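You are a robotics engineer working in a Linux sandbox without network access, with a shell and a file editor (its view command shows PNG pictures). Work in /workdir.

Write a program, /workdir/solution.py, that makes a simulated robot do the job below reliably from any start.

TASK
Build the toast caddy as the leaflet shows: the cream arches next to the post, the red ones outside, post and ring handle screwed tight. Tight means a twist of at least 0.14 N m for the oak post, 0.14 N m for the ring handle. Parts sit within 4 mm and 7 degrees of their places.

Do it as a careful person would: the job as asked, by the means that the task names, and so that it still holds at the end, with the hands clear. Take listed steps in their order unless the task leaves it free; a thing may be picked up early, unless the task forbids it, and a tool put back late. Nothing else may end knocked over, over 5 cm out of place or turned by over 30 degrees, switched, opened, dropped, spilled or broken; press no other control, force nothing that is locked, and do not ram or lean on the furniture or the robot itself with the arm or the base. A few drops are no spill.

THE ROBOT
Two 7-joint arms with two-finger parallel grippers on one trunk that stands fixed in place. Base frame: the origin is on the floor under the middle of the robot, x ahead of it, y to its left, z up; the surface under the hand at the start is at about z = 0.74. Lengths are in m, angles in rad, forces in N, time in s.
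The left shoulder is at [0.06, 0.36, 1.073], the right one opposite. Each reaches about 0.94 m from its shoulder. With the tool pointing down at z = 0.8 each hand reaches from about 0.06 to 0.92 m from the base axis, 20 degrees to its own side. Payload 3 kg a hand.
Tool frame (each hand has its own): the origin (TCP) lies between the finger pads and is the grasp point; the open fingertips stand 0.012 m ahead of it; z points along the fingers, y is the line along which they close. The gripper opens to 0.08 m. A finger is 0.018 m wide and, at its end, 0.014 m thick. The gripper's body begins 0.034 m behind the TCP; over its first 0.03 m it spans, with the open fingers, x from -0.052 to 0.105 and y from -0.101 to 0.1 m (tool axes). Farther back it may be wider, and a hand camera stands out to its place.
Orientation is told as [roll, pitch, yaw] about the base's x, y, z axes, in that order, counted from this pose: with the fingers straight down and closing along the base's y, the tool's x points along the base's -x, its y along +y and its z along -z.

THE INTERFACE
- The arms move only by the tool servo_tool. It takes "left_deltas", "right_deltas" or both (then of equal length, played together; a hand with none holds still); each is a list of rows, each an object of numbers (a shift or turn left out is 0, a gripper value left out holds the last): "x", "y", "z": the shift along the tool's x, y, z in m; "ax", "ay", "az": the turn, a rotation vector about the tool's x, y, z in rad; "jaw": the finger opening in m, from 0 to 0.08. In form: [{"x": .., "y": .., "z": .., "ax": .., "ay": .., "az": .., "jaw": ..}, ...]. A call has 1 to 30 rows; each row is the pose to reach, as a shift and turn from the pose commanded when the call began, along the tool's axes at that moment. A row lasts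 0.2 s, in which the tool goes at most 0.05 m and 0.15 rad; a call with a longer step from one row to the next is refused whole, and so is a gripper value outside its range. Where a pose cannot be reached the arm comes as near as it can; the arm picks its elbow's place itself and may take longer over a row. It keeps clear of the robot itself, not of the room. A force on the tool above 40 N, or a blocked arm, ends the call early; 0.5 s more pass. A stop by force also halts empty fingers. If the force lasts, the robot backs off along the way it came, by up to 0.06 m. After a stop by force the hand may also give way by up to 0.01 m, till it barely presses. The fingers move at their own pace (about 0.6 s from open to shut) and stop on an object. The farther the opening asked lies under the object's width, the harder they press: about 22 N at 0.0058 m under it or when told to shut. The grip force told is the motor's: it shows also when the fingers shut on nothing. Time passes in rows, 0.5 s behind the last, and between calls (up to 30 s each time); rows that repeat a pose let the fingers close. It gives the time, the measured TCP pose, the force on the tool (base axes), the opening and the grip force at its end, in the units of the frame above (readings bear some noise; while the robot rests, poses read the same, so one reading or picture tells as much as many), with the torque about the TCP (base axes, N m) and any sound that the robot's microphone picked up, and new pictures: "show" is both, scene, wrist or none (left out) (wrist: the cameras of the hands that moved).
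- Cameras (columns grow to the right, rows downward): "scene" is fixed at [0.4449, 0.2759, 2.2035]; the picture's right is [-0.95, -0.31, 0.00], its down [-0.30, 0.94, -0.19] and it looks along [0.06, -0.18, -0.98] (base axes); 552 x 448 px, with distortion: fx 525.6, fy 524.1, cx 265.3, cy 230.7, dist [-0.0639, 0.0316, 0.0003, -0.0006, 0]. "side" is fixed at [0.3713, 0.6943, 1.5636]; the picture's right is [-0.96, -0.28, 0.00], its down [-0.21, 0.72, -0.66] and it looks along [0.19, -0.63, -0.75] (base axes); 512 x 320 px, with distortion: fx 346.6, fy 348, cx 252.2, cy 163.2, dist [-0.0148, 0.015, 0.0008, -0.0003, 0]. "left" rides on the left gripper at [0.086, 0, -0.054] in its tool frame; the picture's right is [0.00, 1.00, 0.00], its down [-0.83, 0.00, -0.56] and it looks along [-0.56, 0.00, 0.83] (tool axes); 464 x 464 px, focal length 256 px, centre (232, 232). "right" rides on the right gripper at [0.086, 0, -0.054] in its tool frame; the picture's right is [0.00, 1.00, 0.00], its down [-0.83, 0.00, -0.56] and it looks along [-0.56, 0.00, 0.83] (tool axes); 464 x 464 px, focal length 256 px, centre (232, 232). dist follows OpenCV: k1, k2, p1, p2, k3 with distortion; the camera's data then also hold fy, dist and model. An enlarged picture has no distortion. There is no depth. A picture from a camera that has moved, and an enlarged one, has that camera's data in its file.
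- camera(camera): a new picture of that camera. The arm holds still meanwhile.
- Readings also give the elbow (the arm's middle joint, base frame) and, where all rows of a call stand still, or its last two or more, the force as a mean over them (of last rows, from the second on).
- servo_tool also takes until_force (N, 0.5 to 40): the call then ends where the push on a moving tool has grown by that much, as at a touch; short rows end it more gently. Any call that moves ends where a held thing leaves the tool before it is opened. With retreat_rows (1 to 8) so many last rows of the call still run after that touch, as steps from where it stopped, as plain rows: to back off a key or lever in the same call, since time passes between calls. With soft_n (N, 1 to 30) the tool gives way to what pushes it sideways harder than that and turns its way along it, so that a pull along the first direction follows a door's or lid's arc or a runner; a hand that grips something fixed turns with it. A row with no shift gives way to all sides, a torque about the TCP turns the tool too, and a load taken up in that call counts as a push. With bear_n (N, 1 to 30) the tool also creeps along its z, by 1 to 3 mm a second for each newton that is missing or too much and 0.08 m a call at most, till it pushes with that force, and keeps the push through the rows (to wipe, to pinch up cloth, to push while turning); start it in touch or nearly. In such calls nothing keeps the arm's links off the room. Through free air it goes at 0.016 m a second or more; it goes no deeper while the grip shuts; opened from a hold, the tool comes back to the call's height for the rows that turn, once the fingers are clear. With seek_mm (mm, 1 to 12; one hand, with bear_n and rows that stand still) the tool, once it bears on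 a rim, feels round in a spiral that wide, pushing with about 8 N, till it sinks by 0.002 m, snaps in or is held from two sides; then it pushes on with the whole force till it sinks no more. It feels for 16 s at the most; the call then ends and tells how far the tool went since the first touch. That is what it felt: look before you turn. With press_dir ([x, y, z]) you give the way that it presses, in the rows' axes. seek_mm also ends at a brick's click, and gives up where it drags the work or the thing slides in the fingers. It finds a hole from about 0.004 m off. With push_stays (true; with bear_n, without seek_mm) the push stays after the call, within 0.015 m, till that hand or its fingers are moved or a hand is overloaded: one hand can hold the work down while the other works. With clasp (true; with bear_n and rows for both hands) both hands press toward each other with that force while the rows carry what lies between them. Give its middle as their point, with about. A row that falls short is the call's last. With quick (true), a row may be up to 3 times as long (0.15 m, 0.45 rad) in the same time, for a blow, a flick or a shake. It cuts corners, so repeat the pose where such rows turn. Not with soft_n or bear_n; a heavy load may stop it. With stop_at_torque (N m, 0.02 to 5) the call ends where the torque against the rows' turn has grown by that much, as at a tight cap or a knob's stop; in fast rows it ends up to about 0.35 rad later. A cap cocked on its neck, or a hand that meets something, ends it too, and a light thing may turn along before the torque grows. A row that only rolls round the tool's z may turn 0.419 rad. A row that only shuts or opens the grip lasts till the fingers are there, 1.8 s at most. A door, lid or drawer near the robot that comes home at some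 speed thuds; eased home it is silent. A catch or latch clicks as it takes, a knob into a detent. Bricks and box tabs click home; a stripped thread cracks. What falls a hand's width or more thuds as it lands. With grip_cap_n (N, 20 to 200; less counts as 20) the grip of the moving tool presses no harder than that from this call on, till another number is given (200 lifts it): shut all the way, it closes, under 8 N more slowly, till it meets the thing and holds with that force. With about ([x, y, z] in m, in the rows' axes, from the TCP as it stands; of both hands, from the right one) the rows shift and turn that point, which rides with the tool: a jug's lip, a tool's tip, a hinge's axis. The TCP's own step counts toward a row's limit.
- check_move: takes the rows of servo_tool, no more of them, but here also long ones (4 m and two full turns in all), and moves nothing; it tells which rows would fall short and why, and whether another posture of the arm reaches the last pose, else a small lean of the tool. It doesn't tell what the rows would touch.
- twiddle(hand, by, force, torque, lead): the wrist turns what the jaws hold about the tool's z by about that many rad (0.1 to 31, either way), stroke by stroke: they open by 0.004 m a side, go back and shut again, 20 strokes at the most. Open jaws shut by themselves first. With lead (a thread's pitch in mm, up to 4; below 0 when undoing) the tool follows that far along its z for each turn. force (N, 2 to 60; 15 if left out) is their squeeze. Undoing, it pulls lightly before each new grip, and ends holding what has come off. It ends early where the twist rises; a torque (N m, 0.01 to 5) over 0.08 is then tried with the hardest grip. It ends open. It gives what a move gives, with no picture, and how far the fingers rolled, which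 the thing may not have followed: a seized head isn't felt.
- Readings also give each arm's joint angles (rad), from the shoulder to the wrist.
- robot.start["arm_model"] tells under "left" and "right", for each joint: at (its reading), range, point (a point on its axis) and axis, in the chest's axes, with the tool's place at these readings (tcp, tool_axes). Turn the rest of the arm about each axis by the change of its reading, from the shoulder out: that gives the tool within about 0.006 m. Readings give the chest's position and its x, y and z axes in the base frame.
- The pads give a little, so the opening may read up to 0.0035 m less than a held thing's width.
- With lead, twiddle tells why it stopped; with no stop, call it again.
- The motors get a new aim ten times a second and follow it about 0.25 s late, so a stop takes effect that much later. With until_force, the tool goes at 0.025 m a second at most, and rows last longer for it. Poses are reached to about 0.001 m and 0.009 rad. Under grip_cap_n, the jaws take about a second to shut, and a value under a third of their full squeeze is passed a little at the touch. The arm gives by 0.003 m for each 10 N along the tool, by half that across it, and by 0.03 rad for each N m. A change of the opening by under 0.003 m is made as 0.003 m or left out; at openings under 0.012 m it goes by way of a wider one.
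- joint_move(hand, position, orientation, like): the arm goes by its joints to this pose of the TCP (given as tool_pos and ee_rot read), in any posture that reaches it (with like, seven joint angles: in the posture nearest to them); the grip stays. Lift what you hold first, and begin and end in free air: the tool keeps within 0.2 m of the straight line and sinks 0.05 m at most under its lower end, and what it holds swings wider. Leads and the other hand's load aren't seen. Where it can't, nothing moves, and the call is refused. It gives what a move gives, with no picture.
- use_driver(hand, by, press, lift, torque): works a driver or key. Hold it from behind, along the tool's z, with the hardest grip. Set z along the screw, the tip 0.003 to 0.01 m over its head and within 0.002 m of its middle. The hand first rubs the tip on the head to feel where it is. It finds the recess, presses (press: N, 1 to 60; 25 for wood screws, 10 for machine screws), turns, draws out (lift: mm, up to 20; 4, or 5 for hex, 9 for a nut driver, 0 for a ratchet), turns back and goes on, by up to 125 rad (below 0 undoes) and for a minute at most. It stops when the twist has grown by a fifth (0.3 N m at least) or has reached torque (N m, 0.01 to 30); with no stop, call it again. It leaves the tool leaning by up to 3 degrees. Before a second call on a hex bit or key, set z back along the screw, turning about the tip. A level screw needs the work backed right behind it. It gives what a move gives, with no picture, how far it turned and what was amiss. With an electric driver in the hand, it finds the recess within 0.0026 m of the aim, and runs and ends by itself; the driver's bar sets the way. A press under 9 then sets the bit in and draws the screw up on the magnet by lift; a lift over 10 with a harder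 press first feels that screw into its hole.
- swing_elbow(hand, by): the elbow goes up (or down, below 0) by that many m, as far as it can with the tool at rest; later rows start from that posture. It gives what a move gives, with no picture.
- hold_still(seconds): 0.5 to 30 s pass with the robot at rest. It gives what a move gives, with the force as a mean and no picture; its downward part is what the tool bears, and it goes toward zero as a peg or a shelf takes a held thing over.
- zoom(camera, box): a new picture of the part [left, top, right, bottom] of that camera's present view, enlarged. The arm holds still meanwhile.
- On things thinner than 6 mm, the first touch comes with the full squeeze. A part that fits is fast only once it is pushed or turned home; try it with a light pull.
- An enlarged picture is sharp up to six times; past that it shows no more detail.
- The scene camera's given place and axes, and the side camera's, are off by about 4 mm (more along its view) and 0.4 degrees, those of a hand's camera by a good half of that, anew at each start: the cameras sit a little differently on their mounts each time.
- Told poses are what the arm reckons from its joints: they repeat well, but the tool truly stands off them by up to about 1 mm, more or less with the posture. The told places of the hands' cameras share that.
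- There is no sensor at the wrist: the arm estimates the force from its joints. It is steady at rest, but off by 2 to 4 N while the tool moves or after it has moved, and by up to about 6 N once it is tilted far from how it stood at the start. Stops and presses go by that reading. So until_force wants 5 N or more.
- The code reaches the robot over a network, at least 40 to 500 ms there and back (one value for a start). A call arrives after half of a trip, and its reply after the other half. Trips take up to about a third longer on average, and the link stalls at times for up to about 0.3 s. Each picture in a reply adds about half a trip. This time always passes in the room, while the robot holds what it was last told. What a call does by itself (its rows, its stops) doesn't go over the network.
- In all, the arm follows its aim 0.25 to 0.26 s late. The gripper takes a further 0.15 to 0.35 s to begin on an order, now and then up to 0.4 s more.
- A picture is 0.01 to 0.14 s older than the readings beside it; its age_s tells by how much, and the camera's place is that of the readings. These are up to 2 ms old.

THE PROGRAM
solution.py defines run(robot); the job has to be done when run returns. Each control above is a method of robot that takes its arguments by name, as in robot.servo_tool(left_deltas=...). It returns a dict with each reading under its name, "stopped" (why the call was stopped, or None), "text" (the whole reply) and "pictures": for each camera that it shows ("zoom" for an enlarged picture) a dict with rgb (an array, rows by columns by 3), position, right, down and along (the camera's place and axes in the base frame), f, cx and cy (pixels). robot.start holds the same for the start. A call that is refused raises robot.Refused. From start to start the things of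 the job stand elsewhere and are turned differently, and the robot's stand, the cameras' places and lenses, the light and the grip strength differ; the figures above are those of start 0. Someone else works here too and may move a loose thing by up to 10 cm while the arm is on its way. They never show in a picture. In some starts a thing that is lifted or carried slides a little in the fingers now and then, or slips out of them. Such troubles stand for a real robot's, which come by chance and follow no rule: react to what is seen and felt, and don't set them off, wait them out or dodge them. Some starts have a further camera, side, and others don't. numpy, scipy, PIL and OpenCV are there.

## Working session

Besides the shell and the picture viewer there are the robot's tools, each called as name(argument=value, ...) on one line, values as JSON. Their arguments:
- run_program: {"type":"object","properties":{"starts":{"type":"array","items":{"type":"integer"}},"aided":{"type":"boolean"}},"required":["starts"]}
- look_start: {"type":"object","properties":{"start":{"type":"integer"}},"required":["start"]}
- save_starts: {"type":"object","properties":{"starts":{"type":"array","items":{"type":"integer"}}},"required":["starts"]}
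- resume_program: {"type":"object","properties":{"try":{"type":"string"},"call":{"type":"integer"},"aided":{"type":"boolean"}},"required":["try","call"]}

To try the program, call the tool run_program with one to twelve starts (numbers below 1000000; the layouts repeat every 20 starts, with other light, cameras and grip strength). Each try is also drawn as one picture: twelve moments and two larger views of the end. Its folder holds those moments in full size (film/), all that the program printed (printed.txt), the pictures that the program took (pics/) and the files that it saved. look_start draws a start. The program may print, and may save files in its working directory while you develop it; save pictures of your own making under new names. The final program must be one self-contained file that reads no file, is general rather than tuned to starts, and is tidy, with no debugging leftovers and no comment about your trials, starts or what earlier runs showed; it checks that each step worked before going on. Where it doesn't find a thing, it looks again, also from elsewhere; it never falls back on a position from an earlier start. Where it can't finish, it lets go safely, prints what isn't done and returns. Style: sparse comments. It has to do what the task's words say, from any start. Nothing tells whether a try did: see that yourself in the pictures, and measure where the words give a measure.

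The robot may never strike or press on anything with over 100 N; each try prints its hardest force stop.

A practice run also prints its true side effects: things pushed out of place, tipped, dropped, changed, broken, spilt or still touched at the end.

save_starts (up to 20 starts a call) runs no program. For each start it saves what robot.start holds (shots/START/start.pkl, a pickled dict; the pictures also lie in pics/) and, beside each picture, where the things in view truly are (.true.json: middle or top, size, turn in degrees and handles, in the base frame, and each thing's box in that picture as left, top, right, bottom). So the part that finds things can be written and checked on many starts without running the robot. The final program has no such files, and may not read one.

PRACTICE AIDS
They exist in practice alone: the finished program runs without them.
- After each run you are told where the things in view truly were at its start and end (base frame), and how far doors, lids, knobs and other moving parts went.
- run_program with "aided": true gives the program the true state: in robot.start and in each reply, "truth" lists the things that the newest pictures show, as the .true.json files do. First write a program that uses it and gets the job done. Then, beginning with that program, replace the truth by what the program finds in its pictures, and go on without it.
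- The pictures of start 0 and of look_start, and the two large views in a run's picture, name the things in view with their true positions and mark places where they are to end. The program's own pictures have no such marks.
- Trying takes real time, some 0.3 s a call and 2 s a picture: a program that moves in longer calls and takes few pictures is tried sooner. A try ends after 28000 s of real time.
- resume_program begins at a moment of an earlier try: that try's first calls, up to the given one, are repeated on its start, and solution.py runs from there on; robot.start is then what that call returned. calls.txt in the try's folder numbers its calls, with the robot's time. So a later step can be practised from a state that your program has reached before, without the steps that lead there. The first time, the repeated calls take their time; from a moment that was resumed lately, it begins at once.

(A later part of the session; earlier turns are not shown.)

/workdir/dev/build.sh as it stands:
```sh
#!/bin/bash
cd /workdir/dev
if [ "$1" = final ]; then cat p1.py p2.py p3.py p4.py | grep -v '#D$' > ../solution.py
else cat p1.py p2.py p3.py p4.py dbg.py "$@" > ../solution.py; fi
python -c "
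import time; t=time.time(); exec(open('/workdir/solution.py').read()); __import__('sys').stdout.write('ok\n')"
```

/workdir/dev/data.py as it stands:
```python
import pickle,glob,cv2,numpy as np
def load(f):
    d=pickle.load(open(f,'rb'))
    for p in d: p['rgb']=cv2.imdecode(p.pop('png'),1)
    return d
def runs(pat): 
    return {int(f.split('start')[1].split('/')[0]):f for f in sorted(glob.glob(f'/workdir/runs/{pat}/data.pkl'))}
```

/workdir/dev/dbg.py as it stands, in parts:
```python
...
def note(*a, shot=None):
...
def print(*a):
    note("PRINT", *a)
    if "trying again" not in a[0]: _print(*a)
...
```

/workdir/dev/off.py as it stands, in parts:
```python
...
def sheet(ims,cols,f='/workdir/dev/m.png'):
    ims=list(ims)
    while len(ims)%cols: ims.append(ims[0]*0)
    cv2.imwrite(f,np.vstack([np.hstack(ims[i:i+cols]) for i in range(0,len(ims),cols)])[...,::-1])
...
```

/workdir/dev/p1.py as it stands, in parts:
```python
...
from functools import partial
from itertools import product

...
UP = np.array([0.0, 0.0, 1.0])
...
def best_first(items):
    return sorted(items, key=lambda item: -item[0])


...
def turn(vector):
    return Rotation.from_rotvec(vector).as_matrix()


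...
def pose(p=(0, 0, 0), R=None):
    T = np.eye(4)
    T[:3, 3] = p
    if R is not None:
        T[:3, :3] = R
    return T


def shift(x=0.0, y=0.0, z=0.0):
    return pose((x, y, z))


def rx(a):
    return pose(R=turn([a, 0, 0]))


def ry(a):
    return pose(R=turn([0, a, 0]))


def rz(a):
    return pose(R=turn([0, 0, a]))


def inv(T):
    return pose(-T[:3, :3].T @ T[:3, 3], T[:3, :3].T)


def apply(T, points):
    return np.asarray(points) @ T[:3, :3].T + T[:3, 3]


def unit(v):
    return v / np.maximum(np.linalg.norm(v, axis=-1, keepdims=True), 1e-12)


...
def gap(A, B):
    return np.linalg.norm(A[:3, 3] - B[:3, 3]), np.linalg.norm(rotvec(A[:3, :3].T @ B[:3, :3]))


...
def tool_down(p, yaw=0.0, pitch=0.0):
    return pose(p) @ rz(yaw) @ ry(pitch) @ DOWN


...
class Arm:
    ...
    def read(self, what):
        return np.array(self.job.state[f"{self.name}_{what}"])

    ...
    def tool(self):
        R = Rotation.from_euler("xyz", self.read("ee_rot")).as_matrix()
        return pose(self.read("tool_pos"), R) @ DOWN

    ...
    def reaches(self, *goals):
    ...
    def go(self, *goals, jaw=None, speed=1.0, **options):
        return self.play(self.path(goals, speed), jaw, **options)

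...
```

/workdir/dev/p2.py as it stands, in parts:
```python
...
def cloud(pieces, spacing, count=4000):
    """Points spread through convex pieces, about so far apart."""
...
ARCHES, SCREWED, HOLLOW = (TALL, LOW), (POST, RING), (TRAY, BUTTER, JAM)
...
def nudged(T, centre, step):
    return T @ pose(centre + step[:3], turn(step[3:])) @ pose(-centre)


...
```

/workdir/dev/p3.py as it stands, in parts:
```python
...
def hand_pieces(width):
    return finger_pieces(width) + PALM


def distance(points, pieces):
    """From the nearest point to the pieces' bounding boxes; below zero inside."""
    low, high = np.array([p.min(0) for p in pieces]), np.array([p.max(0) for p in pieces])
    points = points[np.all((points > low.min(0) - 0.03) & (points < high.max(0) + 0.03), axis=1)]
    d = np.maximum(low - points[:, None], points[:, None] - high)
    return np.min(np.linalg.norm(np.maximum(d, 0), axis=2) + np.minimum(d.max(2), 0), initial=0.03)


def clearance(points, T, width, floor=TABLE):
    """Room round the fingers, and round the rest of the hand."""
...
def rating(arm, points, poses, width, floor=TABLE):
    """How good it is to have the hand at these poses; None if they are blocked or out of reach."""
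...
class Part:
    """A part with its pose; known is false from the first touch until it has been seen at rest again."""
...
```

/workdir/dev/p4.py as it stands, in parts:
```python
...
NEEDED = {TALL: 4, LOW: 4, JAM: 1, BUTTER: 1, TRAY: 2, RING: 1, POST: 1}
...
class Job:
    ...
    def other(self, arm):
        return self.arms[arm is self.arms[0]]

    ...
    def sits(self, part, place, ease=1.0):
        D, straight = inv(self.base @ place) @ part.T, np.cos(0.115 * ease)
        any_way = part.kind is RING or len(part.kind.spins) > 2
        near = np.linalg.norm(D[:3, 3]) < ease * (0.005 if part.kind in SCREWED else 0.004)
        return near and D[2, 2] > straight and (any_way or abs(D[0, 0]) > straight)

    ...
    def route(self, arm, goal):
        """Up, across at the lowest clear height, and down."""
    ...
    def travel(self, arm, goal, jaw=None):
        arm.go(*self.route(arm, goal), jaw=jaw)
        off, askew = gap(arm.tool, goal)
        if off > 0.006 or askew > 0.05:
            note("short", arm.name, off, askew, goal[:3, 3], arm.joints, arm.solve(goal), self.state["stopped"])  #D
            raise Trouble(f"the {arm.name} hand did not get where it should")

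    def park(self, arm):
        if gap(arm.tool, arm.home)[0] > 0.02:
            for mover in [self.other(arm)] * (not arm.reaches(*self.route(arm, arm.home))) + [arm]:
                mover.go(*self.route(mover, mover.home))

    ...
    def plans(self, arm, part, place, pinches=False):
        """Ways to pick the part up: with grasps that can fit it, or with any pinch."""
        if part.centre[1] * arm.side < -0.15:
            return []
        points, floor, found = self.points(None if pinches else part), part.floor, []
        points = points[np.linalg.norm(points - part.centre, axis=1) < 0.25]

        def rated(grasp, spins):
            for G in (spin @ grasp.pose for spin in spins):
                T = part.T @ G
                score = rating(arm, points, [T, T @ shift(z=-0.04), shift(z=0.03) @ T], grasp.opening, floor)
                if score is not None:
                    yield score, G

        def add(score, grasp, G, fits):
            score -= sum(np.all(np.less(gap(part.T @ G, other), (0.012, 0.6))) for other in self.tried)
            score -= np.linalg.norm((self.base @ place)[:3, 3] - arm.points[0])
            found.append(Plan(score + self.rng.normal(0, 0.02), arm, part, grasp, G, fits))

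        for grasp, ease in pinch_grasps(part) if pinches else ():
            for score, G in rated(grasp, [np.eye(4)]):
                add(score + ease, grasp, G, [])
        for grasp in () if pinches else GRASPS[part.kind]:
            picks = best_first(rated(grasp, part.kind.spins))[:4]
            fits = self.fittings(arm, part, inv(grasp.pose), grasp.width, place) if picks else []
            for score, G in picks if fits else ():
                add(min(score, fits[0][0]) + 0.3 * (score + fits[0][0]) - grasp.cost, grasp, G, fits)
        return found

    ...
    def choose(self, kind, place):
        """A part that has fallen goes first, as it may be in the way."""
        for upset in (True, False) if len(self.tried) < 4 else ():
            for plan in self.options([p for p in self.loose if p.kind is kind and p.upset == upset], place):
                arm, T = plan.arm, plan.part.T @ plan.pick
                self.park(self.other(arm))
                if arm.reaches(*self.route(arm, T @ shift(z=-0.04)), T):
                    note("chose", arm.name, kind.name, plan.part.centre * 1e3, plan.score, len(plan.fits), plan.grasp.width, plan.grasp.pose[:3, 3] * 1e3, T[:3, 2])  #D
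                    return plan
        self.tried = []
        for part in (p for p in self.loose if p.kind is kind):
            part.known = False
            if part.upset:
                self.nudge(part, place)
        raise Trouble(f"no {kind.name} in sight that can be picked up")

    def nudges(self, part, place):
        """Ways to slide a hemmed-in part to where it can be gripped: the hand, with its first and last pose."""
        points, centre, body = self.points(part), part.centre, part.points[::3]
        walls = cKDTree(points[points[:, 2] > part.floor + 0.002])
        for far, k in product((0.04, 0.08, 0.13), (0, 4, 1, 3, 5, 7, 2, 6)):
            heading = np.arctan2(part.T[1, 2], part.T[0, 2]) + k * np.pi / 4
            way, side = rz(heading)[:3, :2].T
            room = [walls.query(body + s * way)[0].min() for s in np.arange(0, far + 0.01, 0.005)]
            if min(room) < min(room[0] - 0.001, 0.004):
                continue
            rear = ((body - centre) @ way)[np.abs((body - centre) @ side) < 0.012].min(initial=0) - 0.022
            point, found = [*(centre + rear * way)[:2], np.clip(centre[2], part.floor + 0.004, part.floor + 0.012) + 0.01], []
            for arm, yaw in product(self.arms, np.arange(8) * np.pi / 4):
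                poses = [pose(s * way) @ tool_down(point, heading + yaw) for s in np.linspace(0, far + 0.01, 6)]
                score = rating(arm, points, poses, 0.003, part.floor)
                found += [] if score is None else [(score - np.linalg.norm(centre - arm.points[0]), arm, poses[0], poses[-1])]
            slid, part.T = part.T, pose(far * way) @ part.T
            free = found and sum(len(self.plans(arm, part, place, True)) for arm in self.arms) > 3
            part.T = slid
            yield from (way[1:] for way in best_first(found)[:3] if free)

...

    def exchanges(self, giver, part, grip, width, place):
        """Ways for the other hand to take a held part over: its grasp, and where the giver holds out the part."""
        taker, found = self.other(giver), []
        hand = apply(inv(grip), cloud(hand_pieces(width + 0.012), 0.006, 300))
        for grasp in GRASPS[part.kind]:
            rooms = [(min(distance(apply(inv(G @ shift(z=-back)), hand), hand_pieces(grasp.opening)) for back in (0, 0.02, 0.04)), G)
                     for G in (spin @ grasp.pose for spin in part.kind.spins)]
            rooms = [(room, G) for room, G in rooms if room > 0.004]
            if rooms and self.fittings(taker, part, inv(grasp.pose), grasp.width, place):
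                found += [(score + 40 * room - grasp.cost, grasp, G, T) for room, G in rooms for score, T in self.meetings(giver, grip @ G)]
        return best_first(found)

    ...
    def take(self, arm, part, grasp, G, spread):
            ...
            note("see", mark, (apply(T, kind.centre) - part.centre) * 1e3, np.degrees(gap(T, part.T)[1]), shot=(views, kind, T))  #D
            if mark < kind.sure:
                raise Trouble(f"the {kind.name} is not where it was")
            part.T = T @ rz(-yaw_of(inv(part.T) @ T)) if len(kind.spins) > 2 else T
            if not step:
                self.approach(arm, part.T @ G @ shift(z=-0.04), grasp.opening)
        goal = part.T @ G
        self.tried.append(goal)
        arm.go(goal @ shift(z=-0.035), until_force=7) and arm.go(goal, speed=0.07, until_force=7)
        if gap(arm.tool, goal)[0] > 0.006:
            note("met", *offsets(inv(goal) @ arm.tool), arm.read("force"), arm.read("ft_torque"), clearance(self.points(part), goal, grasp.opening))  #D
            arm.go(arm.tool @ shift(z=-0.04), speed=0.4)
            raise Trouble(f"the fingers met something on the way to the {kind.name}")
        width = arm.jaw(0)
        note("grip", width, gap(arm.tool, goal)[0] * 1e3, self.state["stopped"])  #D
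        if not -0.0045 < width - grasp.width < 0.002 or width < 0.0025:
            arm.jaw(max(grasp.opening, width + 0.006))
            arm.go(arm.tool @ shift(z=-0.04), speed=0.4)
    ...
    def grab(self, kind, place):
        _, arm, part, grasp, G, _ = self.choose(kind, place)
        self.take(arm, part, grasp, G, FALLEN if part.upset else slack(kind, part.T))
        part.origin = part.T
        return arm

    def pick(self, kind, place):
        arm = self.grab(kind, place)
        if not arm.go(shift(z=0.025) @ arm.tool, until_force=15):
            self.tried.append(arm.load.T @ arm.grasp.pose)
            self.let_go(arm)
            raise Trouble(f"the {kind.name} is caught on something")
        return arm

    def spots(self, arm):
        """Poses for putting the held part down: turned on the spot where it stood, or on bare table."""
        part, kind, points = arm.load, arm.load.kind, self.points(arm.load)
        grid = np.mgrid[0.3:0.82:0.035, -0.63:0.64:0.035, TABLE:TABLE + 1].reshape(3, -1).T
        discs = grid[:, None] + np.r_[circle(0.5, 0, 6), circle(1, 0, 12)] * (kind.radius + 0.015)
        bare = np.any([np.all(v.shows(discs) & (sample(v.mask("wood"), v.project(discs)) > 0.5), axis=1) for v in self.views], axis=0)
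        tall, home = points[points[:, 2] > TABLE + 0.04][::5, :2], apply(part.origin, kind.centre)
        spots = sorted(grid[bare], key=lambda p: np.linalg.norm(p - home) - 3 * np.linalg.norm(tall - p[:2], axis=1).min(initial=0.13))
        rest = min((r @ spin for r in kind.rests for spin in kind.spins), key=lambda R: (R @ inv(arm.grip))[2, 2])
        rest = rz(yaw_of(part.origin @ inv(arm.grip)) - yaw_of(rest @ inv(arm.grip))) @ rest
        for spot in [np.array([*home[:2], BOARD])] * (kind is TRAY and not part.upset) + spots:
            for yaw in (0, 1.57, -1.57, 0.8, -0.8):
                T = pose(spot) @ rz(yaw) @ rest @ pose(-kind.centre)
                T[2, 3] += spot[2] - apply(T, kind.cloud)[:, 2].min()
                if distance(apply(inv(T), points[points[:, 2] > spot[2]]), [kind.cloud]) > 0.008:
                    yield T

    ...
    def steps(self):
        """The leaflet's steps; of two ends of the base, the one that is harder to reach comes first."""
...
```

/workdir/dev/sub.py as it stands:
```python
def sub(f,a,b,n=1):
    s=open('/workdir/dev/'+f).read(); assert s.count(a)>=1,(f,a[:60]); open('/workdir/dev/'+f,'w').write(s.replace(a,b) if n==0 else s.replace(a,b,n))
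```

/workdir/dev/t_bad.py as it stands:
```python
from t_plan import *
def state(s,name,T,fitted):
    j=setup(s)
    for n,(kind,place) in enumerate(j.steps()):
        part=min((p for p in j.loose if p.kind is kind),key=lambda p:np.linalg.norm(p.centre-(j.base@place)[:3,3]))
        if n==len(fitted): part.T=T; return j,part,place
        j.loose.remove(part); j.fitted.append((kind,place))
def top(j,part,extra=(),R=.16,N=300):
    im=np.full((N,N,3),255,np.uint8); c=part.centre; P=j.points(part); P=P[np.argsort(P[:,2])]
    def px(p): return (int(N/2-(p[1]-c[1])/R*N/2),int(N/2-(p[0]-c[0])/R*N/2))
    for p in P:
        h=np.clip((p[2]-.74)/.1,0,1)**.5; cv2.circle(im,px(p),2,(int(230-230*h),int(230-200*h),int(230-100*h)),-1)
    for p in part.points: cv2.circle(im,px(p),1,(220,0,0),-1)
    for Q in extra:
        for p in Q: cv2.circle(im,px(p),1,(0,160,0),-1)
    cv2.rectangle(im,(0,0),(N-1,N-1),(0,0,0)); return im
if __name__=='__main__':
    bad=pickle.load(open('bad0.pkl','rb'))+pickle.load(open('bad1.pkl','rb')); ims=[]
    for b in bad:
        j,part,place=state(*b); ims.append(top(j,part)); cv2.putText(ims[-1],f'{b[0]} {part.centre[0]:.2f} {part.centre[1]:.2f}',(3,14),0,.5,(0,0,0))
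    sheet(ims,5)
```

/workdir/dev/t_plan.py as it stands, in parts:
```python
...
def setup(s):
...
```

View /workdir/dev/m.png

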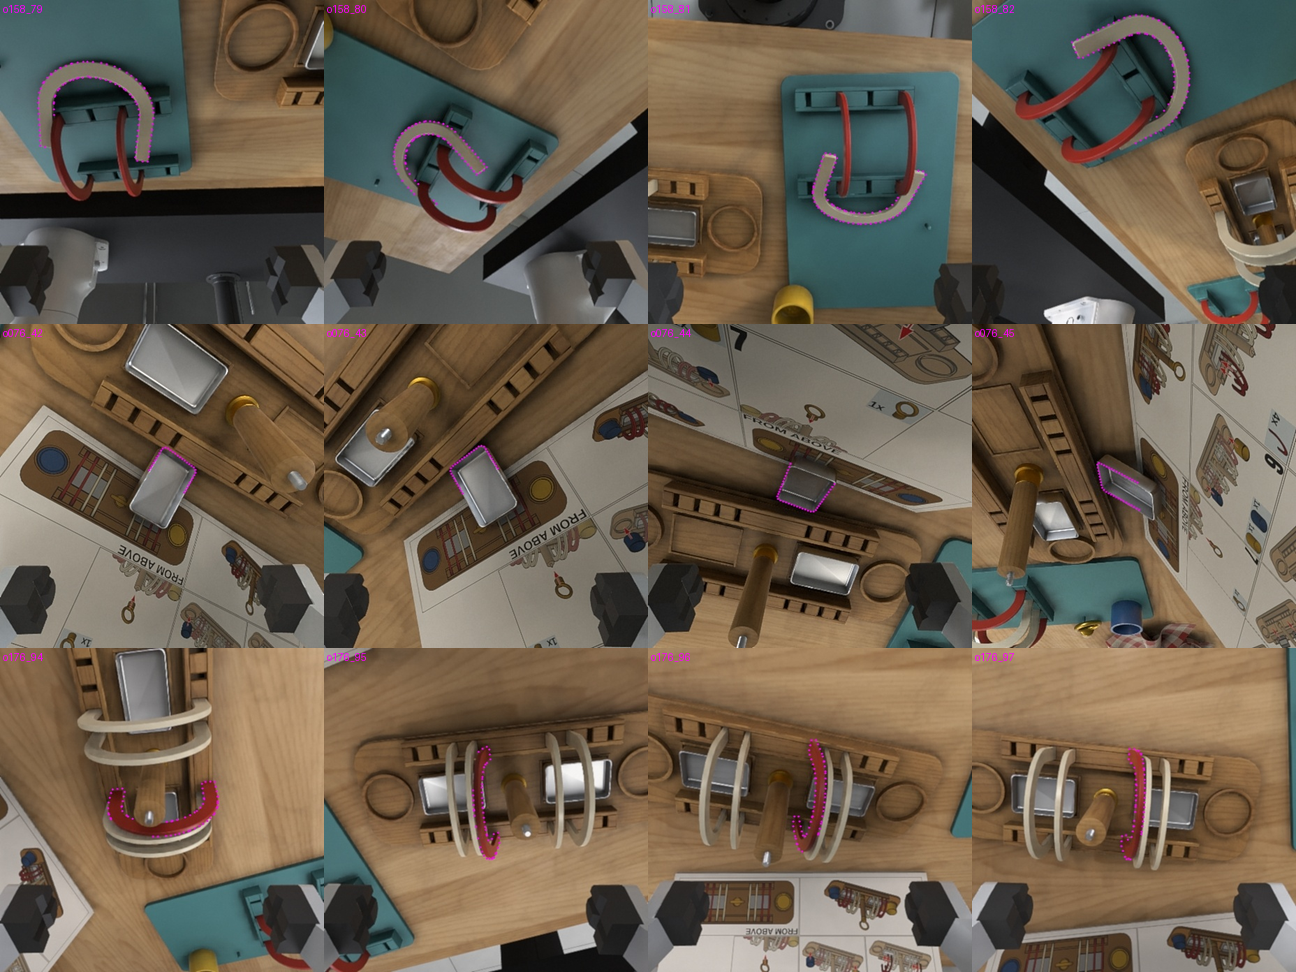

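```bash
cd /workdir/dev; mkdir -p bak18; cp p?.py bak18/; cat > t_k.py <<'EOF'
from t_bad import *
KN={k.name:k for k in NEEDED}
def kstate(run,start,idx=-1):
    k=pickle.load(open(f'/workdir/runs/{run}_start{start}/kept.pkl','rb'))[idx]
    j=setup(start%20); j.base,j.leaflet,j.racks=k['base'],k['leaflet'],k['racks']
    part=Part(KN[k['kind']],k['T']); part.upset=True
    j.loose=[Part(KN[n],T) for n,T in k['others']]+[part]
    place=next(p for kind,p in j.steps() if kind is part.kind and not any(q.kind is kind and j.sits(q,p,2) for q in j.loose))
    return j,part,place
def hand(T,w): return apply(T,cloud(hand_pieces(w)[:9],.008,200))
if __name__=='__main__':
    ims=[]
    for run,s,i in (('018',27,-1),('018',28,-1),('018',34,-1)):
        j,part,place=kstate(run,s,i); t0=time.time()
        P=best_first(p for a in j.arms for p in j.plans(a,part,place,True))
        print(s,len(P),[(round(p.score,1),p.grasp.width,np.round(clearance(j.points(),part.T@p.pick,p.grasp.opening),4)) for p in P[:4]],round(time.time()-t0))
        ims.append(top(j,part,[hand(part.T@p.pick,p.grasp.opening) for p in P[:1]]))
        t0=time.time(); n=j.nudges(part); print('  nudges',len(n),[round(x[0],2) for x in n[:4]],round(time.time()-t0))
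        for x in (n[:2]+[None]*2)[:2]: ims.append(top(j,part,[hand(x[2],.003),apply(x[3],cloud(hand_pieces(.003)[:6],.008,200))] if x else []))
    sheet(ims,3)
EOF
python - <<'EOF'
from sub import sub
s=open('p4.py').read()
a=s.index('    def nudges(self, part, place):'); b=s.index('    def exchanges(')
s=s[:a]+'''    def nudges(self, part):
        """Rated ways to shove a hemmed-in part toward the open: the hand, with its first and last pose."""
        points, own, found = self.points(part), part.points, []
        points = points[np.linalg.norm(points - part.centre, axis=1) < 0.3]
        walls = cKDTree(points[points[:, 2] > part.floor + 0.002])
        for heading, far in self.rng.uniform([-np.pi, 0.015], [np.pi, 0.07], (150, 2)):
            way = far * rz(heading)[:3, 0]
            rooms = np.array([np.minimum(walls.query(own[::4] + s * way)[0], 0.04) for s in np.linspace(0, 1, 6)])
            touching = (rooms < 0.004).mean(1)
            worth = 100 * (rooms[-1] - rooms[0]).mean() + 10 * far - 25 * (touching.max() - touching[0])
            for yaw, pitch, roll in self.rng.uniform(-1, 1, (14 * (worth > -1), 3)) * [np.pi, 0.7, 0.4]:
                first = tool_down(self.rng.choice(own) + 0.008 * UP, yaw, pitch) @ rx(roll)
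                while distance(apply(inv(first), own), hand_pieces(0.003)) < 0.003:
                    first = pose(-0.003 * unit(way)) @ first
                poses = [pose(s * (way + 0.005 * unit(way))) @ first for s in np.linspace(0, 1, 4)]
                for arm in self.arms:
                    score = rating(arm, points, poses + [shift(z=0.035) @ first], 0.008, part.floor)
                    if score is not None and score > 0.5:
                        found.append((worth + 0.5 * score, arm, first, poses[-1]))
        return best_first(found)

    def nudge(self, part):
        for _, arm, first, last in self.nudges(part)[:10]:
            self.park(self.other(arm))
            if arm.reaches(*self.route(arm, first), last):
                note("nudge", arm.name, first[:3, 3] * 1e3, last[:3, 3] * 1e3, first[:3, 2])  #D
                self.travel(arm, shift(z=0.035) @ first, 0.003)
                if arm.go(first, speed=0.07, until_force=7):
                    arm.go(last, speed=0.09, until_force=8)
                part.T = pose(arm.tool[:3, 3] - first[:3, 3]) @ part.T
                return arm.go(arm.tool @ shift(z=-0.04), speed=0.4)

'''+s[b:]
open('p4.py','w').write(s)
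sub('p4.py','self.nudge(part, place)','self.nudge(part)')
sub('p4.py','''            for score, G in rated(grasp, [np.eye(4)]):
                add(score + ease, grasp, G, [])
''','''            skews = [np.zeros(3), *self.rng.uniform(-1, 1, (5, 3)) * [0.3, 0.12, 0.3]]
            for score, G in islice(rated(grasp, (grasp.pose @ pose(R=turn(skew)) for skew in skews)), 1):
                add(score + ease - 3 * gap(G, grasp.pose)[1], grasp, G, [])
''')
sub('p4.py','''        def rated(grasp, spins):
            for G in (spin @ grasp.pose for spin in spins):
''','''        def rated(grasp, picks):
            for G in picks:
''')
sub('p4.py','best_first(rated(grasp, part.kind.spins))[:4]','best_first(rated(grasp, [spin @ grasp.pose for spin in part.kind.spins]))[:4]')
sub('p1.py','from itertools import product','from itertools import islice')
EOF
grep -n "product" p?.py; python t_k.py
```

```text
27 2 [(np.float64(-0.8), 0.046, array([-0.,  0.])), (np.float64(-0.9), 0.046, array([-0.,  0.]))] 5
  nudges 2 [np.float64(0.92), np.float64(0.92)] 24
28 12 [(np.float64(-0.6), 0.014, array([-0.  ,  0.01])), (np.float64(-0.6), 0.014, array([0.  , 0.02])), (np.float64(-0.8), 0.014, array([-0.  ,  0.01])), (np.float64(-0.9), 0.014, array([0.  , 0.01]))] 3
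  nudges 59 [np.float64(3.42), np.float64(3.14), np.float64(3.06), np.float64(3.01)] 46
34 9 [(np.float64(0.8), 0.005, array([-0.  ,  0.01])), (np.float64(0.6), 0.005, array([-0.  ,  0.01])), (np.float64(0.5), 0.005, array([-0.  ,  0.01])), (np.float64(0.3), 0.005, array([-0.  ,  0.02]))] 16
  nudges 6 [np.float64(2.22), np.float64(2.2), np.float64(1.69), np.float64(1.69)] 59
```

View /workdir/dev/m.png

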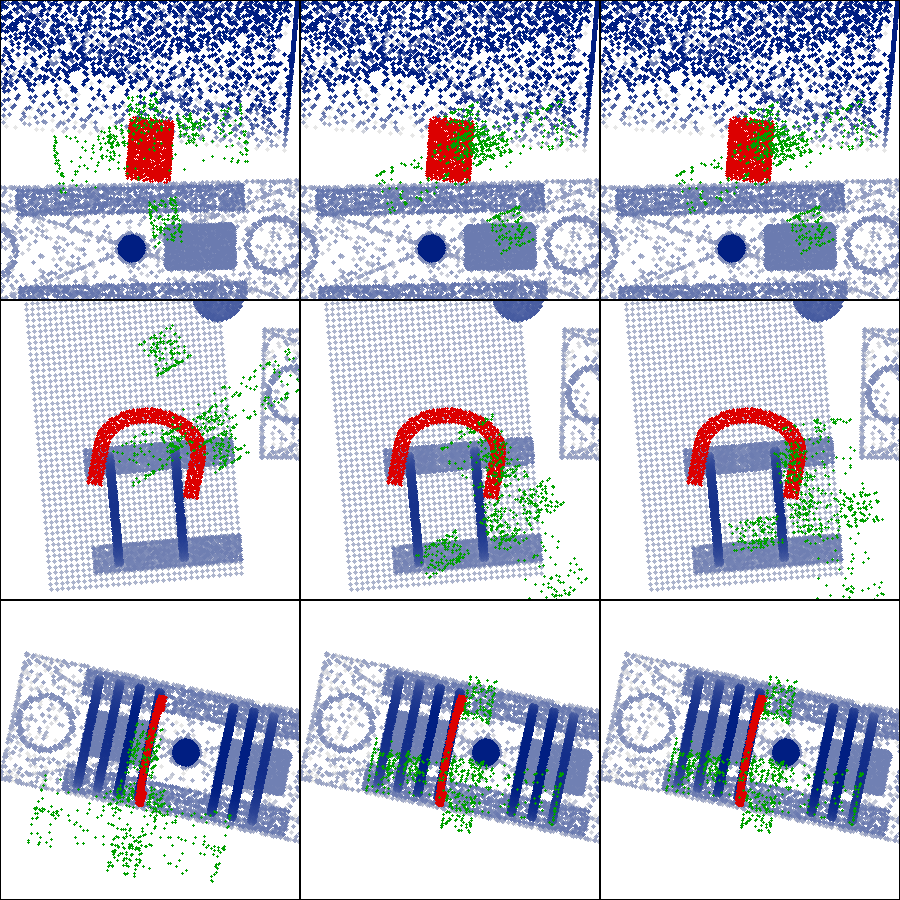

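```bash
cd /workdir/dev; python - <<'EOF'
from sub import sub
sub('p4.py','''        arm = self.grab(kind, place)
        if not arm.go(shift(z=0.025) @ arm.tool, until_force=15):
''','''        arm = self.grab(kind, place)
        start, T = arm.tool, arm.load.T
        if kind in ARCHES and T[2, 2] > 0.99:
            # An arch that leans would wedge in its slot and lift the rack.
            start = nudged(T, 0.009 * UP, np.r_[0, 0, 0, T[2, 1] * -1, 0, 0]) @ arm.grasp_pose
        if not arm.go(start, start, shift(z=0.025) @ start, until_force=15):
'''.replace('T[2, 1] * -1','-T[2, 1]').replace('arm.grasp_pose','inv(arm.grip)'))
sub('p4.py','''        arm.go(goal @ shift(z=-0.035), until_force=7) and arm.go(goal, speed=0.07, until_force=7)
''','''        if arm.go(goal @ shift(z=-0.035), until_force=7):
            arm.go(goal, speed=0.07, until_force=7)
''')
EOF
python - <<'EOF'
from off import *
T=pose((.5,.2,.748))@rz(.7)@rx(.05)@ry(.01)
print(T[:3,2]*1e3, nudged(T,0.009*UP,np.r_[0,0,0,-T[2,1],0,0])[:3,2]*1e3)
EOF
./build.sh
```

```text
[ 39.84 -31.78 998.7 ] [  7.65   6.42 999.95]
ok
```

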